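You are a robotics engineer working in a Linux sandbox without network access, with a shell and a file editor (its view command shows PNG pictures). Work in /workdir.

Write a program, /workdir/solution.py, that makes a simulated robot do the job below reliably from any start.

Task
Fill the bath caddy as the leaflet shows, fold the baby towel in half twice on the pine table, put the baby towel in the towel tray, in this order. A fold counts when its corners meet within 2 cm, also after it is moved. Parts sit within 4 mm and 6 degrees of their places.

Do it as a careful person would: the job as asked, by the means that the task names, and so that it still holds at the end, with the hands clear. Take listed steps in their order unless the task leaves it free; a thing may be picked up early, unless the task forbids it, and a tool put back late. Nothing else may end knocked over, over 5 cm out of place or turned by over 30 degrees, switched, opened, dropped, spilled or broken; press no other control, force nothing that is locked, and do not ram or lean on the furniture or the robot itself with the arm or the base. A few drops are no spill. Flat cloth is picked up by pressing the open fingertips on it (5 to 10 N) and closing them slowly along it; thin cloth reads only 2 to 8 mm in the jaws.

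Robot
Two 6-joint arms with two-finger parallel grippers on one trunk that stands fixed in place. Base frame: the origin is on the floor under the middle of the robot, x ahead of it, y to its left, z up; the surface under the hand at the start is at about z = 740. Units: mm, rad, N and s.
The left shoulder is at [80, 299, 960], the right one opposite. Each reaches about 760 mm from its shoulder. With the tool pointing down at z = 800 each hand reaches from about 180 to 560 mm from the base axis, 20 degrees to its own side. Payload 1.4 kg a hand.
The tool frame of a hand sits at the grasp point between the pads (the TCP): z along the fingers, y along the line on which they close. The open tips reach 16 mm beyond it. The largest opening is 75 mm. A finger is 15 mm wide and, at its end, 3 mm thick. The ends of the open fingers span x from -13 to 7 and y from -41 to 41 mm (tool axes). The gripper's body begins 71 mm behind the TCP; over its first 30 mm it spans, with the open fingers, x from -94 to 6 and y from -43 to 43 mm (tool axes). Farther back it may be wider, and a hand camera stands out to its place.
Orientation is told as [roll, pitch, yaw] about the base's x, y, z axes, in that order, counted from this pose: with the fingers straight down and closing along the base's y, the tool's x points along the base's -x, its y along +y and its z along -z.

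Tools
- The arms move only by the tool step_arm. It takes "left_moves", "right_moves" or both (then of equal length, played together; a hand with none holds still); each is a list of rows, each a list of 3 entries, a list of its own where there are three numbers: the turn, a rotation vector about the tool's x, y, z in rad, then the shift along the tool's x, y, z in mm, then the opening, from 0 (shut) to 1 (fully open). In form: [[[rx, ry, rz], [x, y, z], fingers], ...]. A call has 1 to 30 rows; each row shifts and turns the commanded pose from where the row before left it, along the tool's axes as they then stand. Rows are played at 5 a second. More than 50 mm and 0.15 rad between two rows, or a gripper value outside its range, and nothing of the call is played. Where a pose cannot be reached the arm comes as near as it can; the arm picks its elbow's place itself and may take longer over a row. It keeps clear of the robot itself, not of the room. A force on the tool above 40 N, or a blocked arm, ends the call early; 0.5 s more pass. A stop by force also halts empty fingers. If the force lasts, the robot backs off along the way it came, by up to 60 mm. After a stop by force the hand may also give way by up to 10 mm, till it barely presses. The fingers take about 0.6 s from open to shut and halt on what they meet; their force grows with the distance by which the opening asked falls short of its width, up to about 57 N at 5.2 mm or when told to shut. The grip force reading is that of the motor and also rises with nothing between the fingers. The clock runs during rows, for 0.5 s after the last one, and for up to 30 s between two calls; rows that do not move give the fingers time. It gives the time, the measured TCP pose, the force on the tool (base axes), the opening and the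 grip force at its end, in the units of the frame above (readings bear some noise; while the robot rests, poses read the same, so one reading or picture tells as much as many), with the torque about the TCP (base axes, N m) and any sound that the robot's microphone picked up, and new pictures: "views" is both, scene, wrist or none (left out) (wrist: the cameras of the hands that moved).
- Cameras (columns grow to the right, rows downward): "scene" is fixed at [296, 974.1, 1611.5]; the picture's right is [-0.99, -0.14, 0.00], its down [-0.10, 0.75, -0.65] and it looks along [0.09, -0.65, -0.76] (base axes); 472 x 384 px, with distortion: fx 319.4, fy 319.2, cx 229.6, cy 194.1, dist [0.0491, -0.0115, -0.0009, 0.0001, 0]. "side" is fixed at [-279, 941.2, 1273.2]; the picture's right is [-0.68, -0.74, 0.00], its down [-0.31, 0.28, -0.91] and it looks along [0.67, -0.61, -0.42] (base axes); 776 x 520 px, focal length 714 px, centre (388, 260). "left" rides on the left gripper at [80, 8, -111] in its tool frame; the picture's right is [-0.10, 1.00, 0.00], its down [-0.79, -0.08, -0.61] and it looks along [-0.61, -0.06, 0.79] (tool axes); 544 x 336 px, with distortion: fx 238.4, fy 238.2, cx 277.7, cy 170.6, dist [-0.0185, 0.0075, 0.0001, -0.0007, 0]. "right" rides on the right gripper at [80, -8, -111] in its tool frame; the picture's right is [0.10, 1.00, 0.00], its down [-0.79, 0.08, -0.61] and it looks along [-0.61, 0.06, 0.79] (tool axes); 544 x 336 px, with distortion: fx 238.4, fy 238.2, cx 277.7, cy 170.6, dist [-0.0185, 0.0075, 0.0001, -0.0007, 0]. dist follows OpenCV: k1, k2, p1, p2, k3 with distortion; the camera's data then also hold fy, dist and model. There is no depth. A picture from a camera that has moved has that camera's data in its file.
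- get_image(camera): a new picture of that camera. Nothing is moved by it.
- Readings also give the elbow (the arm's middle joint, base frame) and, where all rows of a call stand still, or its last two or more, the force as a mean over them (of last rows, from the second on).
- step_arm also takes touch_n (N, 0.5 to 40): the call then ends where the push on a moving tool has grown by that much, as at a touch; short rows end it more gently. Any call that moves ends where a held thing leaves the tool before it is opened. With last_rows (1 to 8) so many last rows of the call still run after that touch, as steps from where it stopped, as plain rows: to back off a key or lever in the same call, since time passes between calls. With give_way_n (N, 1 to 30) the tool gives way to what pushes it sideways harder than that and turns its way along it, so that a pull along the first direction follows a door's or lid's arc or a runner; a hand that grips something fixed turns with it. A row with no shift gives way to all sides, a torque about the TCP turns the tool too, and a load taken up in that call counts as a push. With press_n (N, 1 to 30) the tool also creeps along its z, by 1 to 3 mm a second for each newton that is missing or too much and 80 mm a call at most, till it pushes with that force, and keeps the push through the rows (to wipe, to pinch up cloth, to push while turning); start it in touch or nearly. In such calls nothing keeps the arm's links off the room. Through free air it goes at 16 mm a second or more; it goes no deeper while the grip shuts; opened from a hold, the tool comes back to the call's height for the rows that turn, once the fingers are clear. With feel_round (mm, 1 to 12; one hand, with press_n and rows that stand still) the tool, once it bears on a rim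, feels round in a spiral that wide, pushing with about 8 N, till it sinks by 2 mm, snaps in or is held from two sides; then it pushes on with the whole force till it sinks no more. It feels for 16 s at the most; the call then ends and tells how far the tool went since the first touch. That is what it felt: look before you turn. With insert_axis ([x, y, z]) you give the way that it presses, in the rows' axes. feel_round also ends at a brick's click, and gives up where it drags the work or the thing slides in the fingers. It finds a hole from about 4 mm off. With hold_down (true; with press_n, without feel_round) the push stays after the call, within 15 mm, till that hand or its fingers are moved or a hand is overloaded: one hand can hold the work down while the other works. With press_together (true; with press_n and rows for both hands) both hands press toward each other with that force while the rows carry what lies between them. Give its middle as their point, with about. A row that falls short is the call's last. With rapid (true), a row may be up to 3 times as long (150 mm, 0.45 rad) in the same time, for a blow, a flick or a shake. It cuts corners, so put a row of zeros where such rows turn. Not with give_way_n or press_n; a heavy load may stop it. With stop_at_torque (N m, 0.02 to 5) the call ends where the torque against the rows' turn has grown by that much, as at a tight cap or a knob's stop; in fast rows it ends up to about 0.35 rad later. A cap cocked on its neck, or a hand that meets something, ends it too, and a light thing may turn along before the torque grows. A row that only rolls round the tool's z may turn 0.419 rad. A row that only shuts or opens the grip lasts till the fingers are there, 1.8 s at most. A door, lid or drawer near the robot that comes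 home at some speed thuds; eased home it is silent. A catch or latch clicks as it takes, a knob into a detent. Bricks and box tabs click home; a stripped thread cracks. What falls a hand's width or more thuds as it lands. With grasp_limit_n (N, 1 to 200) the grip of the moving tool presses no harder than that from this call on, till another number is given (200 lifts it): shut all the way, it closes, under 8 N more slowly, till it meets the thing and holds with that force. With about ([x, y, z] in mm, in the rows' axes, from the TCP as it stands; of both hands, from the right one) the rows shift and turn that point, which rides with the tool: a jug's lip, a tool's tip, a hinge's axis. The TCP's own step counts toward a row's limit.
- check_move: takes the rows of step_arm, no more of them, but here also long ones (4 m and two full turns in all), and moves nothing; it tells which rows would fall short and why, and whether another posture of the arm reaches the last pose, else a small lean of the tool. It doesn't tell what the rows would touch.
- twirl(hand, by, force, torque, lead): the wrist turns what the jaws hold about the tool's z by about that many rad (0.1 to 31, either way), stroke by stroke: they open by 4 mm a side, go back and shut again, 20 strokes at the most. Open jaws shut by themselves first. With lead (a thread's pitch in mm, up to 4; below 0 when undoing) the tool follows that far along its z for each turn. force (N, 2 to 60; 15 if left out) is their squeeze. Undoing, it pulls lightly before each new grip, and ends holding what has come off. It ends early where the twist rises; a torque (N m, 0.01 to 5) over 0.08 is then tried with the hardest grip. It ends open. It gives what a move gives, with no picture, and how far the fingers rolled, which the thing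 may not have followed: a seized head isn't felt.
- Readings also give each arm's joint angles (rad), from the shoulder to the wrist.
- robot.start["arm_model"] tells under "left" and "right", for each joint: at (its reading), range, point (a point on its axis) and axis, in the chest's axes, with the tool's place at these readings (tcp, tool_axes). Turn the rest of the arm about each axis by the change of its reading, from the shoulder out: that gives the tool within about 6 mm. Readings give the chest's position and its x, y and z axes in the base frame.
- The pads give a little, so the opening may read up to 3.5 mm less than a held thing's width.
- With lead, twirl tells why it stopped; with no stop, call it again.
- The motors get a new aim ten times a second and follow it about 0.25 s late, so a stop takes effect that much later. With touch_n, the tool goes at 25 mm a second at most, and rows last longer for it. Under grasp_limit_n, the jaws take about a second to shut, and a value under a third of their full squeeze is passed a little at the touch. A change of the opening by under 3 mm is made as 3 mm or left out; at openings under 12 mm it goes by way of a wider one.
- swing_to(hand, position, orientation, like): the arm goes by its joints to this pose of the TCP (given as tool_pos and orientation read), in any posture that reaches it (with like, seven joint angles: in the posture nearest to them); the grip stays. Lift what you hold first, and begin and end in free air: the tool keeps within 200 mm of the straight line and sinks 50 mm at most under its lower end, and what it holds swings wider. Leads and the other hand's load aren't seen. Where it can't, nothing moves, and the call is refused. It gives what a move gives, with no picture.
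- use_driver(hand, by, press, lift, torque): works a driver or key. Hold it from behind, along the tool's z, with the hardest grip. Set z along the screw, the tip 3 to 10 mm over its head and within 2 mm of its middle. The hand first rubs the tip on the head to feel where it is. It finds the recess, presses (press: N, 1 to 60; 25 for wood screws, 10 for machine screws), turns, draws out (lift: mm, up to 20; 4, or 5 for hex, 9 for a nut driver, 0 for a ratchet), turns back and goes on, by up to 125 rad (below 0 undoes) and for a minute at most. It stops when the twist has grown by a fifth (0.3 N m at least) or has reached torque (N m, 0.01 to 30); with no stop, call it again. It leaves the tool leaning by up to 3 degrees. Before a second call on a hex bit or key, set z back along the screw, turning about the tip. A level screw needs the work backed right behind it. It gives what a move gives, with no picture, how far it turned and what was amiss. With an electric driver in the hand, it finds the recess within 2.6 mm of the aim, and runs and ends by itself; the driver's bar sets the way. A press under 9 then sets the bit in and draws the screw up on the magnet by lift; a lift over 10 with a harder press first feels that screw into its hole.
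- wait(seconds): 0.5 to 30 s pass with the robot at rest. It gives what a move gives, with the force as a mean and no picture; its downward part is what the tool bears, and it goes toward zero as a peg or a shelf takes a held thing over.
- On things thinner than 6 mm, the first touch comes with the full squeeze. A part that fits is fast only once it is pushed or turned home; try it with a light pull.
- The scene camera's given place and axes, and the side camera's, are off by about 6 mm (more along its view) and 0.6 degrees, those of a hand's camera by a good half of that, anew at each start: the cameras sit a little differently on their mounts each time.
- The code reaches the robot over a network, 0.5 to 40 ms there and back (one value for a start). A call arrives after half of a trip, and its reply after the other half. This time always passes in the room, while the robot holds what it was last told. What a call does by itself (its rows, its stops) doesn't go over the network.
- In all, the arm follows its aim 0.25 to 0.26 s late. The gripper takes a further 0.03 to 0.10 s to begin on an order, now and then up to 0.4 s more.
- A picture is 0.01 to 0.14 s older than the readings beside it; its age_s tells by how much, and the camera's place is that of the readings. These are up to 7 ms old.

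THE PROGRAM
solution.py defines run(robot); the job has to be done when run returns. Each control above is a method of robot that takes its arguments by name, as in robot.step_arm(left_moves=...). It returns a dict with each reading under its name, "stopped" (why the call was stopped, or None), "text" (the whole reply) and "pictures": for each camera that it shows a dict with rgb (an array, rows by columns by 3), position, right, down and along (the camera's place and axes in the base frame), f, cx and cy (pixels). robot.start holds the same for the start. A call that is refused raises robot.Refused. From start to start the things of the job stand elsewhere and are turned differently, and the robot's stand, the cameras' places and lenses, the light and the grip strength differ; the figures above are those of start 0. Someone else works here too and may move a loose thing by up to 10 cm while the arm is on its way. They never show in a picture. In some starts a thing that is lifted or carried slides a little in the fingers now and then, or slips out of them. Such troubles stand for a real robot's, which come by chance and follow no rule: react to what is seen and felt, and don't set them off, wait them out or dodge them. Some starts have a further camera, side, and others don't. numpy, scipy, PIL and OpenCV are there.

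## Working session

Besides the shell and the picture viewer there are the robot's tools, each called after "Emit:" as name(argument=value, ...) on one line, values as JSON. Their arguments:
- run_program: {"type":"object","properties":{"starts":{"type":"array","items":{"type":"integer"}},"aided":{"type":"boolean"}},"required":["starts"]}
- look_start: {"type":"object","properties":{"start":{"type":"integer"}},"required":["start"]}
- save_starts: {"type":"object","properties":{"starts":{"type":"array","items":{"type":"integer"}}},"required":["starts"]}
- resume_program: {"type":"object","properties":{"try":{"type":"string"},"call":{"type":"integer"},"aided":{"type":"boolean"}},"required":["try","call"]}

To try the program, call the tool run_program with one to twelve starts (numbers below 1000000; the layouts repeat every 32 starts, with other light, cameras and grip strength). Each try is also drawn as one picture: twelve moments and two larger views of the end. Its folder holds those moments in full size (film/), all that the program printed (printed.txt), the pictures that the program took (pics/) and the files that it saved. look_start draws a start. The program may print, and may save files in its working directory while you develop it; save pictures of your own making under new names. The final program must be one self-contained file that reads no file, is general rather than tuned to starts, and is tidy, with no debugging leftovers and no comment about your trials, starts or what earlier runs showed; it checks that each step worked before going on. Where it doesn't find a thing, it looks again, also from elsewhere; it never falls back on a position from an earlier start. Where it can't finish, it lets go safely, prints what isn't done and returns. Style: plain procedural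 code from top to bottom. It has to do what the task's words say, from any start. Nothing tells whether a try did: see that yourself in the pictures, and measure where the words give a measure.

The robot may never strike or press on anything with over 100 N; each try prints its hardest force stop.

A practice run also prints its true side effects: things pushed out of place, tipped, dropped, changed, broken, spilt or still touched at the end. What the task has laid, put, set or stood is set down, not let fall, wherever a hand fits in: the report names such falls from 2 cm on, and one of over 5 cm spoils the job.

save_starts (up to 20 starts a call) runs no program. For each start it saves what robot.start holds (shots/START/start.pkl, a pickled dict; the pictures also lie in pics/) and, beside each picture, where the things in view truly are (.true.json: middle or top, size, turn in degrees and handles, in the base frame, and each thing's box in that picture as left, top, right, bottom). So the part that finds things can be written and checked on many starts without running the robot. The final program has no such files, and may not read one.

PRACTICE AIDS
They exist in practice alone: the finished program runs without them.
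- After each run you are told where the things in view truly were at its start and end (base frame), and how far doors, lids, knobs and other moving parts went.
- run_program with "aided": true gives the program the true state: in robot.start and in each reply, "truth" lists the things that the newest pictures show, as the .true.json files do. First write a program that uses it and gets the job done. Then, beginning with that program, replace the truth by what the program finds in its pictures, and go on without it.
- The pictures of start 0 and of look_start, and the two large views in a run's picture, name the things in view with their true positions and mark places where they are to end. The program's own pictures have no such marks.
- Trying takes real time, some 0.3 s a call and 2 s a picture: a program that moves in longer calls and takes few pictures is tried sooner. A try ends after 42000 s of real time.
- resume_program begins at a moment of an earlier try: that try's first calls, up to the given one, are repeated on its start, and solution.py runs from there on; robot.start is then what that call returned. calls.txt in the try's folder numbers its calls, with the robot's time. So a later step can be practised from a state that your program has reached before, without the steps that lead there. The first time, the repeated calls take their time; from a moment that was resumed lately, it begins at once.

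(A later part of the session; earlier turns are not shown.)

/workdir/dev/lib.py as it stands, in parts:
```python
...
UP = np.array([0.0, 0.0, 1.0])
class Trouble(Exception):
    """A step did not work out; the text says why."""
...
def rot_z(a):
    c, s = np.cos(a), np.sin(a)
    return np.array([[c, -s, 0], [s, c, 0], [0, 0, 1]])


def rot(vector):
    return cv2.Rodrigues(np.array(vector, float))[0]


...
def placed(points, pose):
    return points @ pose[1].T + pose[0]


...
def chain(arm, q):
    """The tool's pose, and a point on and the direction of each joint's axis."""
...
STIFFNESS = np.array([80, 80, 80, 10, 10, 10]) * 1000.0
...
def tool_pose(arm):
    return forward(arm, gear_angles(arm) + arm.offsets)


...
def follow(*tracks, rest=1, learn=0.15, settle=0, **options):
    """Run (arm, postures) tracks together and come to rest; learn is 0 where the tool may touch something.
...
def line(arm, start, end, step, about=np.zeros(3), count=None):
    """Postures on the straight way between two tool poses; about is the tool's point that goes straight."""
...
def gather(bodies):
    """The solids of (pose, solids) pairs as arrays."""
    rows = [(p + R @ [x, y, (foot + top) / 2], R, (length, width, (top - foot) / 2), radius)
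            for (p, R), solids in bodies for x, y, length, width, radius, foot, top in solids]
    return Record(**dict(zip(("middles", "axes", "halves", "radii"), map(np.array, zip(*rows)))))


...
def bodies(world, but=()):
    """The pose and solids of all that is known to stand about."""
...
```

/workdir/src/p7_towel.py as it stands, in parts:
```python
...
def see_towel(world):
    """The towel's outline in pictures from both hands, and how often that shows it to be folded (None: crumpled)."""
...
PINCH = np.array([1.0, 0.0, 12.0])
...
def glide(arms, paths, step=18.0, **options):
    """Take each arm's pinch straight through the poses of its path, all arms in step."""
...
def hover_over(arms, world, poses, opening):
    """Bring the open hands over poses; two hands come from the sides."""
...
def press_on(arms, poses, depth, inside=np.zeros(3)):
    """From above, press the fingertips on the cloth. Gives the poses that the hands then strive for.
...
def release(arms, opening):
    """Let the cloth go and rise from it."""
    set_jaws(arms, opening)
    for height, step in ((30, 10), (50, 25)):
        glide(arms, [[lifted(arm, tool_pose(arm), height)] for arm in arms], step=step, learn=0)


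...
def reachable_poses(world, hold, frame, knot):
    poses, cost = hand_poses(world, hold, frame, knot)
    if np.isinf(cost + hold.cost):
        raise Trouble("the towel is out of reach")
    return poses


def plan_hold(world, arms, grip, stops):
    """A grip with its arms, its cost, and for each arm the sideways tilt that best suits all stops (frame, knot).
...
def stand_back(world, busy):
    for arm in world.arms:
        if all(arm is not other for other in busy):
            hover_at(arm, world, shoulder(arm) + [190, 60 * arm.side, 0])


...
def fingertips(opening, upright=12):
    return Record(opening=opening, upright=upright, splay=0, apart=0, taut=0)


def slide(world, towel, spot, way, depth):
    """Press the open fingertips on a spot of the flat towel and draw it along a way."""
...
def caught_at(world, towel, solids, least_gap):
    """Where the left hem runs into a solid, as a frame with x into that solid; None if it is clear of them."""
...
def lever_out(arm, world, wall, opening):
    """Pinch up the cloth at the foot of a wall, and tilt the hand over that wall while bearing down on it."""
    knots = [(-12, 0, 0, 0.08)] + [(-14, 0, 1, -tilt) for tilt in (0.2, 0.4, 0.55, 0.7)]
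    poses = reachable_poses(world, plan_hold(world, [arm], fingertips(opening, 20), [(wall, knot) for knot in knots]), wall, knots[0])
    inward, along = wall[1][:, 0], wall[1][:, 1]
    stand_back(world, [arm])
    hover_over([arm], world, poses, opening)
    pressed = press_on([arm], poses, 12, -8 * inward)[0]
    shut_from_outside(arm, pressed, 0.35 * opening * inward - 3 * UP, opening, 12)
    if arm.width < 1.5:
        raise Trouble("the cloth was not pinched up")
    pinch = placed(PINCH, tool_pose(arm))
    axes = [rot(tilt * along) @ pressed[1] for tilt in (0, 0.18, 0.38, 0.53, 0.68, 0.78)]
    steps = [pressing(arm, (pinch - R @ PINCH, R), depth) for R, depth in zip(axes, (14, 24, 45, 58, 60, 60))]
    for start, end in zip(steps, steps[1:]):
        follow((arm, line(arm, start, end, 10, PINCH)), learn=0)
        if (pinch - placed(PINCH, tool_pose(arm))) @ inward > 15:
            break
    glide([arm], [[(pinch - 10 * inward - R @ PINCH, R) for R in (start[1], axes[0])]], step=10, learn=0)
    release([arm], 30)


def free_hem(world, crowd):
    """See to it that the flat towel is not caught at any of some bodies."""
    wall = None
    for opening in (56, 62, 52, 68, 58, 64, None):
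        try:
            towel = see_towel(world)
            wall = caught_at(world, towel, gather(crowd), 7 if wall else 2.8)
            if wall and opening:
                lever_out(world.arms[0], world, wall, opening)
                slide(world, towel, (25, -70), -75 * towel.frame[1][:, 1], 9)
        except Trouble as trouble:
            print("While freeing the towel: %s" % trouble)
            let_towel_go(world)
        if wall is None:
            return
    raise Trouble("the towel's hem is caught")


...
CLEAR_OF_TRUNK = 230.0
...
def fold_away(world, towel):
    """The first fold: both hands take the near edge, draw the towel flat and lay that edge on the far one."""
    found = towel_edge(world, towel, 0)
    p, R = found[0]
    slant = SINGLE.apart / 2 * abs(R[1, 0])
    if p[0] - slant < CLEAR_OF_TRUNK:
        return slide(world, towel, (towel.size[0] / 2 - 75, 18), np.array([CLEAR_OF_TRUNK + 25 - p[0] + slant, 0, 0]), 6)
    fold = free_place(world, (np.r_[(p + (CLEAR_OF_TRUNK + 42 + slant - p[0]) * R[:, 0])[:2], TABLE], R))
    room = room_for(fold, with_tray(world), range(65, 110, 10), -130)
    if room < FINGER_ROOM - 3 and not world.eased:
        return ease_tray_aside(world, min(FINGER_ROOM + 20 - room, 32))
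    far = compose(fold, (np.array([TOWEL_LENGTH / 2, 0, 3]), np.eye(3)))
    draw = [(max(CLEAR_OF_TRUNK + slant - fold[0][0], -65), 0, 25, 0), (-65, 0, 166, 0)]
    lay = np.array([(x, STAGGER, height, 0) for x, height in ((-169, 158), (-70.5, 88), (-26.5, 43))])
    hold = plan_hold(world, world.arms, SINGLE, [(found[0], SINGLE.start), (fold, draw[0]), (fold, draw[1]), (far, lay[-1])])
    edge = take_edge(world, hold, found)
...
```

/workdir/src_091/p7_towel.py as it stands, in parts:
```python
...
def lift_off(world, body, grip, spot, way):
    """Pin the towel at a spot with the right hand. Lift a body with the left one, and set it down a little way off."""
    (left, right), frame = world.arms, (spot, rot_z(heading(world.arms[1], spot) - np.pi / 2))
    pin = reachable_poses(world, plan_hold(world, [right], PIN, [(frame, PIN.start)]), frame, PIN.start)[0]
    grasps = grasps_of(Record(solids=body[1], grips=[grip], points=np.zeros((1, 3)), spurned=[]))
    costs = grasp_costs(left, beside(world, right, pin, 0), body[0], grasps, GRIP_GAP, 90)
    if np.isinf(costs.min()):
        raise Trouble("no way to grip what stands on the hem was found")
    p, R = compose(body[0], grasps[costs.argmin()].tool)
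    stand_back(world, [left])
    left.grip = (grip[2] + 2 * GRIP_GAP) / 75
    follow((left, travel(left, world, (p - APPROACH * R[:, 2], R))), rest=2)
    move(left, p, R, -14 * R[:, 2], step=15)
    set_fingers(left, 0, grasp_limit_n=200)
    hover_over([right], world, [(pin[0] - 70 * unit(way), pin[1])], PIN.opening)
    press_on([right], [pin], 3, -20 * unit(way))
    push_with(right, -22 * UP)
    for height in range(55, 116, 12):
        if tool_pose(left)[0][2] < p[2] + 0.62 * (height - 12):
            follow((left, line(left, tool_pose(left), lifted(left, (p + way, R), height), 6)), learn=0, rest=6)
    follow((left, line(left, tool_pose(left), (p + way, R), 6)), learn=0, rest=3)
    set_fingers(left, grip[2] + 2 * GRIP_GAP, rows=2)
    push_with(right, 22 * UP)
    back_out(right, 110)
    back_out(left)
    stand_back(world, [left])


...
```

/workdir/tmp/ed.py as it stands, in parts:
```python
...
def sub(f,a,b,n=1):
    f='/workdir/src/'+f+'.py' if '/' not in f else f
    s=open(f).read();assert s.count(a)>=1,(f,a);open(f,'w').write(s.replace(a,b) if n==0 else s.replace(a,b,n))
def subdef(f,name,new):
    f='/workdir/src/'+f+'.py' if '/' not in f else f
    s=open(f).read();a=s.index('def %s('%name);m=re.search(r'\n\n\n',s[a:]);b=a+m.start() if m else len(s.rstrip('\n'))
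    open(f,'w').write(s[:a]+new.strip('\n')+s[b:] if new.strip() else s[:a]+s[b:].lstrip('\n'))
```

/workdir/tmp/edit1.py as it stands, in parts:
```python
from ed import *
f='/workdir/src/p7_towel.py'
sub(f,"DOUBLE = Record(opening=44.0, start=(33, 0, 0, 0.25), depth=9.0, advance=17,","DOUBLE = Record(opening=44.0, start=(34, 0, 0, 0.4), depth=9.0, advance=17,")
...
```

```bash
cd /workdir/tmp && cat > e1.py <<'E'
from ed import *
subdef('p1_arm','push_with','''def give(arm, force):
    """How far beyond the tool its aim has to lie, for it to push with a force."""
    p, _, points, axes = chain(arm, arm.q + arm.offsets)
    levers = np.cross(axes, p - points)
    return (levers @ force / STIFFNESS) @ levers
''')
subdef('p7_towel','slide','''def slide(world, spot, way, depth):
    """Press the open fingertips on a spot of the flat towel and draw it along a way."""
    ends = [((p, rot_z(np.pi / 2)), (0, 0, 0, 0)) for p in (spot, spot + way)]
    hold = min((plan_hold(world, [arm], fingertips(36), ends) for arm in world.arms), key=lambda hold: hold.cost)
    start, end = (reachable_poses(world, hold, *stop) for stop in ends)
    stand_back(world, hold.arms)
    hover_over(hold.arms, world, start, hold.opening)
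    press_on(hold.arms, start, depth)
    glide(hold.arms, [[(end[0][0] - depth * UP, end[0][1])]], step=8, learn=0)
    release(hold.arms, hold.opening)
''')
sub('p7_towel','''        return slide(world, towel, (towel.size[0] / 2 - 75, 18), np.array([CLEAR_OF_TRUNK + 25 - p[0] + slant, 0, 0]), 6)
''','''        far_end = placed(np.array([towel.size[0] / 2 - 75, 18, 0]), towel.frame)
        return slide(world, far_end, np.array([CLEAR_OF_TRUNK + 25 - p[0] + slant, 0, 0]), 6)
''')
s=open('../src/p7_towel.py').read()
a=s.index('    pinch = placed(PINCH, tool_pose(arm))\n    axes');b=s.index('def free_hem')
s=s[:a]+'''    pinch, push = placed(PINCH, tool_pose(arm)), give(arm, -18 * UP)
    axes = [rot(tilt * along) @ pressed[1] for tilt in (0, 0.2, 0.4, 0.55, 0.78)]
    steps = [(pinch + share * push - R @ PINCH, R) for R, share in zip(axes, (0.25, 0.45, 0.85, 1, 1))]
    for start, end in zip(steps, steps[1:]):
        follow((arm, line(arm, start, end, 6, PINCH)), learn=0)
    glide([arm], [[(pinch - 10 * inward - R @ PINCH, R) for R in (axes[3], axes[0])]], step=10, learn=0)
    release([arm], 30)


'''+s[b:]
open('../src/p7_towel.py','w').write(s)
subdef('p7_towel','free_hem','''def free_hem(world, crowd):
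    """See to it that the flat towel is not caught at any of some bodies. Drawing it away from them shows whether it has come free."""
    wall = None
    for opening in (54, 58, 50, 62, 54, 58, 50, None):
        wall = caught_at(world, see_towel(world), gather(crowd), 7 if wall else 2.8)
        if wall is None:
            return
        if opening:
            attempt_on_towel(world, lever_out, wall, opening)
            attempt_on_towel(world, slide, wall[0] - 200 * wall[1][:, 0], -80 * wall[1][:, 0], 9)
    raise Trouble("the towel's hem is caught")
''')
E
cd ..; sed -n '/^def as_planned/,/^def recover/p' src/p6_caddy.py
```

```text
def as_planned(arm, world, thing, planned):
    """Look, and tell whether the thing and its neighbours are where the plan took them to be.
    What is in the caddy is half hidden, and goes by where the caddy is seen."""
    view = look(arm)
    if is_near_place(world, thing):
        see_caddy(view, world, world.caddy, 4, contents(world))
    for other in [other for other in world.things if other.pose is not None and not is_near_place(world, other)]:
        near = other.alarms < 2 and np.linalg.norm(other.pose[0] - planned[0]) < 220
        if (near or other is thing) and refit([view], world, other) < (0.25 if other is thing else 0.1):
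            other.pose, other.alarms, world.doubted = None, other.alarms + 1, True
            return False
    return np.linalg.norm(thing.pose[0] - planned[0]) < 28


def back_out(arm, distance=APPROACH):
    p, R = tool_pose(arm)
    follow((arm, line(arm, (p, R), (p - distance * R[:, 2], R), 18)), learn=0.15)


def holds(arm):
    return arm.grip == 0 and arm.width > 0.4


def pick_up(arm, world, thing, grasp):
    """Grip a thing. Gives its pose in the tool's frame, or None if things were not as planned."""
    planned, opening = thing.pose, min(grasp.width + 2 * grip_gap(world, thing), 75)
    arm.grip = opening / 75
    p, R = compose(planned, grasp.tool)
    down = travel(arm, world, (p - APPROACH * R[:, 2], R))
    if len(down) > 1 and not as_planned(arm, world, thing, planned):
        return None
    follow((arm, down), rest=2)
    for back in (30, 0):
        if not as_planned(arm, world, thing, planned):
            back_out(arm, APPROACH - 30 if back == 0 else 1)
            return None
        p, R = compose(thing.pose, grasp.tool)
        move(arm, p - back * R[:, 2], R, -14 * R[:, 2], within=3.0 if back else 1.8, step=15)
    set_fingers(arm, 0, grasp_limit_n=thing.squeeze)
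    if not holds(arm) or not -7 < arm.width - grasp.width < 5:
        set_fingers(arm, max(opening, min(arm.width + 6, 75)))
        back_out(arm)
        return None
    return see_gripped(look(arm), world, thing, grasp)


def jaws_frame(view, grasp):
    """The point between the jaws at which a thing is held, with y along the closing line and z upward."""
    return placed(placed(grasp.point, invert(grasp.tool)), view.tool), axes_about(view.tool[1][:, 1], UP)


def hand_freedom(view, pose, grasp, shifts, turns):
    """How a held thing's pose may be wrong: across the jaws, between them and away from the camera,
    and turned about the gripped point sideways, about the closing line and about the upright."""
    point, axes = jaws_frame(view, grasp)
    return np.hstack([freedom(pose, shifts, [], (point, axes_about(axes[:, 1], pose[0] - view.p))), freedom(pose, [], turns, (point, axes))])


def see_gripped(view, world, thing, grasp):
    """The pose in the tool's frame of a thing that the jaws have just shut on."""
    closing = view.tool[1][:, 1]
    pose = thing.pose[0] - closing * ((placed(grasp.point, thing.pose) - view.tool[0]) @ closing), thing.pose[1]
    ways = hand_freedom(view, pose, grasp, [1.5, 0.8, 0.5], thing.sway)
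    fit, share, _ = fit_outline([view], thing.parts, pose, ways, obstacles(world, [thing]), (8, 5, 3, 2, 2), sheen=0.5)
    return compose(invert(view.tool), fit if share > 0.4 else pose)


def axes_about(y, z):
    """Axes with this y, and their z as near as can be to the given one."""
    x = unit(np.cross(y, z))
    return np.column_stack([x, y, np.cross(x, y)])


def see_in_hand(view, world, thing, grasp, gripped):
    """The held thing's pose in the tool's frame, from a picture, and whether it has slid since it was gripped.
    Its distance from the camera shows least well, and is changed only by a slide."""
    (p, R), screens, slides = compose(view.tool, gripped), obstacles(world, [thing]), []
    ways = hand_freedom(view, (p, R), grasp, [1.0, 0.8, 1.0], np.multiply(thing.sway, (1, 1.5, 0.4)))
    firm, share, _ = fit_outline([view], thing.parts, (p, R), ways, screens, (5, 3, 2, 2), sheen=0.5)
    for drop in range(-10, 31 if share < 0.78 else -10, 10):
        ways = freedom((p - drop * UP, R), [1.0, 0.8, 6], np.maximum(thing.sway, (0, 70, 0)), jaws_frame(view, grasp))
        fit = fit_outline([view], thing.parts, (p - drop * UP, R), ways, screens, (12, 8, 5, 3, 2, 2), sheen=0.5)
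        slides.append((fit[1] * min(fit[2] / 30, 1) - 0.002 * abs(drop), fit[0]))
    worth, slid = max(slides, key=lambda slide: slide[0], default=(0, None))
    if worth > max(share + 0.11, 0.45):
        return compose(invert(view.tool), slid), True
    return compose(invert(view.tool), firm) if share > 0.35 else gripped, False


def likeliest_error(ray, misses, rim):
    """The error of a held thing's measured foot that is most worth allowing for, when the foot met the rim
    at these measured offsets from its place. It is largest along the camera's ray."""
    draws = np.random.default_rng(0).standard_t(4, (1200, 4))
    errors = 0.8 * draws[:, :3] + 2.5 * draws[:, 3:] * ray
    weights = np.ones(len(errors))
    for offset in misses:
        weights *= 1 - 0.85 * ramp(-np.linalg.norm((offset + errors)[:, :2], axis=1), -1.6, 1.8)
    if misses:
        weights *= 0.02 + np.exp(-((np.clip(np.median(misses, 0)[2] - rim + 0.7, -6, 6) + errors[:, 2]) / 3) ** 2)
    near = np.exp(-((errors[:, None, :2] - errors[:, :2]) ** 2).sum(2) / 3) * weights
    best = near.sum(1).argmax()
    return np.r_[errors[best, :2], np.average(errors[:, 2], weights=near[best])] if misses else np.zeros(3)


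def let_go(arm, world, thing, grasp):
    """Open as far as the neighbours allow, and back out."""
    solids = obstacles(world, [thing])
    gap = next((gap for gap in (8, 6, 4, 3) if clearance(arm_spheres(arm, arm.q, hand_spheres(grasp.width + 2 * gap)), solids) > 2), RELEASE_GAP)
    set_fingers(arm, min(grasp.width + 2 * gap, 75), rows=2)
    back_out(arm)


def put_down(arm, world, thing, plan, hold):
    """Carry the held thing to the plan's goal and set it down there. Where it meets a rim it is lifted,
    and tried where the touches so far leave the most hope. What has no hole to guide it is measured before it is let go."""
    inside, caddy, error, misses = compose(invert(world.caddy), plan.goal), world.caddy, np.zeros(3), []
    tight = thing.socket and (plan.final or thing.stand is not None and is_upright(plan.goal))
    rim = thing.rim if plan.final else thing.stand[6] if tight else 0
    hover = max(rim, 34) + 5 if tight else 50 + FLOOR - placed(thing.points, inside)[:, 2].min() if plan.final else 10

    def tool_at(height):
        p, R = compose(caddy, inside) if plan.final else plan.goal
        return compose((p + height * UP - error, R), invert(hold.seen))

    def measure(spread):
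        nonlocal caddy
        view = look(arm)
        if not holds(arm):
            raise Trouble("it slipped out of the fingers")
        hold.seen, slid = see_in_hand(view, world, thing, plan.grasp, hold.gripped)
        if slid:
            hold.gripped = hold.seen
            misses.clear()
        if plan.final:
            caddy = see_caddy(view, world, caddy, spread, contents(world, [(compose(view.tool, hold.seen), thing.solids)]))
        return unit(compose(view.tool, hold.seen)[0] - view.p)

    measure(3)
    down = travel(arm, world, tool_at(56), thing, hold.seen)
    if len(down) > 1:
        measure(5)
    follow((arm, down), rest=2)
    ray = measure(4)
    for attempt in range(14 if tight else 6):
        error = likeliest_error(ray, misses, rim)
        for again in range(3):
            move(arm, *tool_at(hover), 12 * UP, within=1.0 if tight else 1.6, step=15, about=hold.seen[0])
            if tight and attempt == again == 0:
                measure(2)
            if np.linalg.norm(miss(arm, *tool_at(hover), hold.seen[0])[:2]) < (1.1 if tight else 2):
                break
        offset = hover * UP + sink(arm, *tool_at(hover), hold.seen[0], hover + (1 if thing.socket else 3))
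        if tight and 8 <= offset[2] < rim - 5:
            offset += sink(arm, *tool_pose(arm), hold.seen[0], offset[2] - 2)
        landed = there = offset[2] < 8 or tight and sum(way[2] < rim - 9 for way in [offset, *misses]) > 1 and offset[2] < rim - 9
        if landed and plan.final and not tight:
            error, misses[:] = np.zeros(3), []
            measure(2)
            there = np.linalg.norm(miss(arm, *tool_at(0), hold.seen[0])[:2]) < 2.2 + 0.25 * attempt
        if there:
            thing.pose = compose(tool_pose(arm), hold.seen)
            return let_go(arm, world, thing, plan.grasp)
        follow((arm, line(arm, tool_pose(arm), tool_at(hover + 6), 9, hold.seen[0])), learn=0)
        if not landed:
            misses.append(offset - error)
            ray = measure(2)
    raise Trouble("it did not go into its place")


def look_at_caddy(arm, world, postures):
    """Pictures from some postures (None: from here), with their poses set right by what they show of the caddy."""
    views, fits = [], []
    for q in postures:
        if q is not None:
            follow((arm, travel(arm, world, forward(arm, q + arm.offsets))), rest=2)
        views.append(look(arm))
        fits.append(see_caddy(views[-1], world, world.caddy, 4, contents(world)))
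    for view, fit in zip(views, fits):
        view.p, view.R = compose(compose(world.caddy, invert(fit)), (view.p, view.R))
    return views


def sits_right(views, world, thing, leeway):
    """Measure a thing at its place in the caddy, and tell whether it sits within a share of what is allowed;
    None if too little of it is in sight."""
    place = place_of(world.caddy, thing)
    start = place[0], rot_z(yaw_of(thing.pose[1]))
    middle = (thing.points.max(0) + thing.points.min(0)) / 2 * UP
    tilt = 80 if thing.socket and len(views) > 1 else 25
    ways = freedom(start, [3, 3, 1.2] if thing.socket else [5, 5, 1.2], [tilt, tilt, 100], (place[0] + 20 * UP, np.eye(3)))
    pose, share, count = fit_outline(views, thing.parts, start, ways, obstacles(world, [thing]))
    if count < 25:
        return None
    thing.pose = pose if share > 0.33 else None
    off = 0 if thing.socket else np.linalg.norm((placed(middle, pose) - place[0])[:2])
    lean = 1.15 * np.linalg.norm(pose[1][:2, 2]) if thing.name == "thermometer" and len(views) > 1 else 0
    return share > 0.33 and max(off / 4, np.degrees(max(abs(turn_off(thing, pose, place)), lean)) / 6) < leeway


def overlooks(arm, world, thing):
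    """Postures, one from each side, in which the hand's camera has the steepest and freest view of a thing's place."""
    place, solids, best = place_of(world.caddy, thing), obstacles(world, [thing]), {}
    points = placed(thing.points[::len(thing.points) // 40 + 1], place)
    for yaw, lean, aside in product(np.arange(-1.8, 1.9, 0.4), np.arange(0, 1, 0.1), (-0.6, -0.3, 0, 0.3, 0.6)):
        R = rot_z(heading(arm, place[0])) @ rot_y(-lean) @ tool_axes(yaw)
        ray = R @ unit(np.array([-0.25, aside, 0.95]))
        eye = points.mean(0) - 290 * ray
        p = eye - R @ arm.mount[0]
        q = motors_for(arm, p, R)
        if slack(q) > 0.05 and elbow_bend(arm, q) > 0.8 and p[2] > OVER_ALL + 20:
            best[yaw > 0] = min(best.get(yaw > 0, (9, q)), (ray[2] + screened(eye, points, solids).mean(), q), key=lambda item: item[0])
    return [q for _, q in best.values()]


def is_in_place(arm, world, thing, leeway):
    """Check a thing that has just been put in; one that no hole guides, from above."""
    postures = [] if thing.socket else overlooks(arm, world, thing)
    return sits_right(look_at_caddy(arm, world, postures or [None]), world, thing, leeway) in (True, None)


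def lift(arm, height):
    p, R = tool_pose(arm)
    follow((arm, line(arm, (p, R), (p + height * UP, R), 12)))


def set_right(arm, world, thing, plan, held):
    """Bring the held thing, a little lifted, to its place close by, or give it the plan's direction where it stands."""
    start, (p, R) = tool_pose(arm), compose(tool_pose(arm), held)
    if plan.final:
        place = place_of(world.caddy, thing)
        goal = np.r_[place[0][:2], p[2]], rot_z(yaw_of(R) - turn_off(thing, (p, R), place))
    else:
        goal = p, plan.goal[1]
    p, R = compose(goal, invert(held))
    stops = [start, (start[0] + 8 * UP, start[1]), (p + 8 * UP, R)] + [(p, R)] * thing.socket
    follow((arm, [q for a, b in zip(stops, stops[1:]) for q in line(arm, a, b, 15, held[0])]), learn=0)
    aim = p + 7 * UP
    for attempt in range(0 if thing.socket else 3):
        move(arm, aim, R, 12 * UP, within=1.2, step=15, about=held[0])
        error = (aim + sink(arm, aim, R, held[0], 7) - p) * [1, 1, 0]
        if np.linalg.norm(error) < 1.3:
            break
        aim = aim - 0.7 * error
    thing.pose = compose(tool_pose(arm), held)
    let_go(arm, world, thing, plan.grasp)


def transfer(arm, world, thing, plan):
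    """Carry out one plan; a thing that can't be set down there is put back. Tells whether it could be gripped."""
    near = np.linalg.norm((plan.goal[0] - thing.pose[0])[:2]) < (8 if thing.socket else 15) and is_upright(thing.pose)
    held = pick_up(arm, world, thing, plan.grasp)
    if held is None:
        return False
    if near:
        set_right(arm, world, thing, plan, held)
        return True
    hold, back = Record(gripped=held, seen=held), Record(grasp=plan.grasp, goal=levelled(compose(tool_pose(arm), held)), final=False)
    was_upright, thing.pose, thing.placed = is_upright(thing.pose), None, False
    try:
        lift(arm, 45)
        put_down(arm, world, thing, plan, hold)
    except Trouble:
        if holds(arm) and was_upright:
            put_down(arm, world, thing, back, hold)
        raise
    return True


def recover(arm, world):
```

```bash
cd /workdir && cat tmp/e1.py && wc -l src/*
```

```text
from ed import *
subdef('p1_arm','push_with','''def give(arm, force):
    """How far beyond the tool its aim has to lie, for it to push with a force."""
    p, _, points, axes = chain(arm, arm.q + arm.offsets)
    levers = np.cross(axes, p - points)
    return (levers @ force / STIFFNESS) @ levers
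''')
subdef('p7_towel','slide','''def slide(world, spot, way, depth):
    """Press the open fingertips on a spot of the flat towel and draw it along a way."""
    ends = [((p, rot_z(np.pi / 2)), (0, 0, 0, 0)) for p in (spot, spot + way)]
    hold = min((plan_hold(world, [arm], fingertips(36), ends) for arm in world.arms), key=lambda hold: hold.cost)
    start, end = (reachable_poses(world, hold, *stop) for stop in ends)
    stand_back(world, hold.arms)
    hover_over(hold.arms, world, start, hold.opening)
    press_on(hold.arms, start, depth)
    glide(hold.arms, [[(end[0][0] - depth * UP, end[0][1])]], step=8, learn=0)
    release(hold.arms, hold.opening)
''')
sub('p7_towel','''        return slide(world, towel, (towel.size[0] / 2 - 75, 18), np.array([CLEAR_OF_TRUNK + 25 - p[0] + slant, 0, 0]), 6)
''','''        far_end = placed(np.array([towel.size[0] / 2 - 75, 18, 0]), towel.frame)
        return slide(world, far_end, np.array([CLEAR_OF_TRUNK + 25 - p[0] + slant, 0, 0]), 6)
''')
s=open('../src/p7_towel.py').read()
a=s.index('    pinch = placed(PINCH, tool_pose(arm))\n    axes');b=s.index('def free_hem')
s=s[:a]+'''    pinch, push = placed(PINCH, tool_pose(arm)), give(arm, -18 * UP)
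    axes = [rot(tilt * along) @ pressed[1] for tilt in (0, 0.2, 0.4, 0.55, 0.78)]
    steps = [(pinch + share * push - R @ PINCH, R) for R, share in zip(axes, (0.25, 0.45, 0.85, 1, 1))]
    for start, end in zip(steps, steps[1:]):
        follow((arm, line(arm, start, end, 6, PINCH)), learn=0)
    glide([arm], [[(pinch - 10 * inward - R @ PINCH, R) for R in (axes[3], axes[0])]], step=10, learn=0)
    release([arm], 30)


'''+s[b:]
open('../src/p7_towel.py','w').write(s)
subdef('p7_towel','free_hem','''def free_hem(world, crowd):
    """See to it that the flat towel is not caught at any of some bodies. Drawing it away from them shows whether it has come free."""
    wall = None
    for opening in (54, 58, 50, 62, 54, 58, 50, None):
        wall = caught_at(world, see_towel(world), gather(crowd), 7 if wall else 2.8)
        if wall is None:
            return
        if opening:
            attempt_on_towel(world, lever_out, wall, opening)
            attempt_on_towel(world, slide, wall[0] - 200 * wall[1][:, 0], -80 * wall[1][:, 0], 9)
    raise Trouble("the towel's hem is caught")
''')
    21 src/p0_head.py
   359 src/p1_arm.py
    29 src/p1b_solids.py
   270 src/p2_cam.py
   164 src/p3_see.py
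   160 src/p4_things.py
   237 src/p5_plan.py
   454 src/p6_caddy.py
   576 src/p7_towel.py
    47 src/p8_run.py
  2317 total
```

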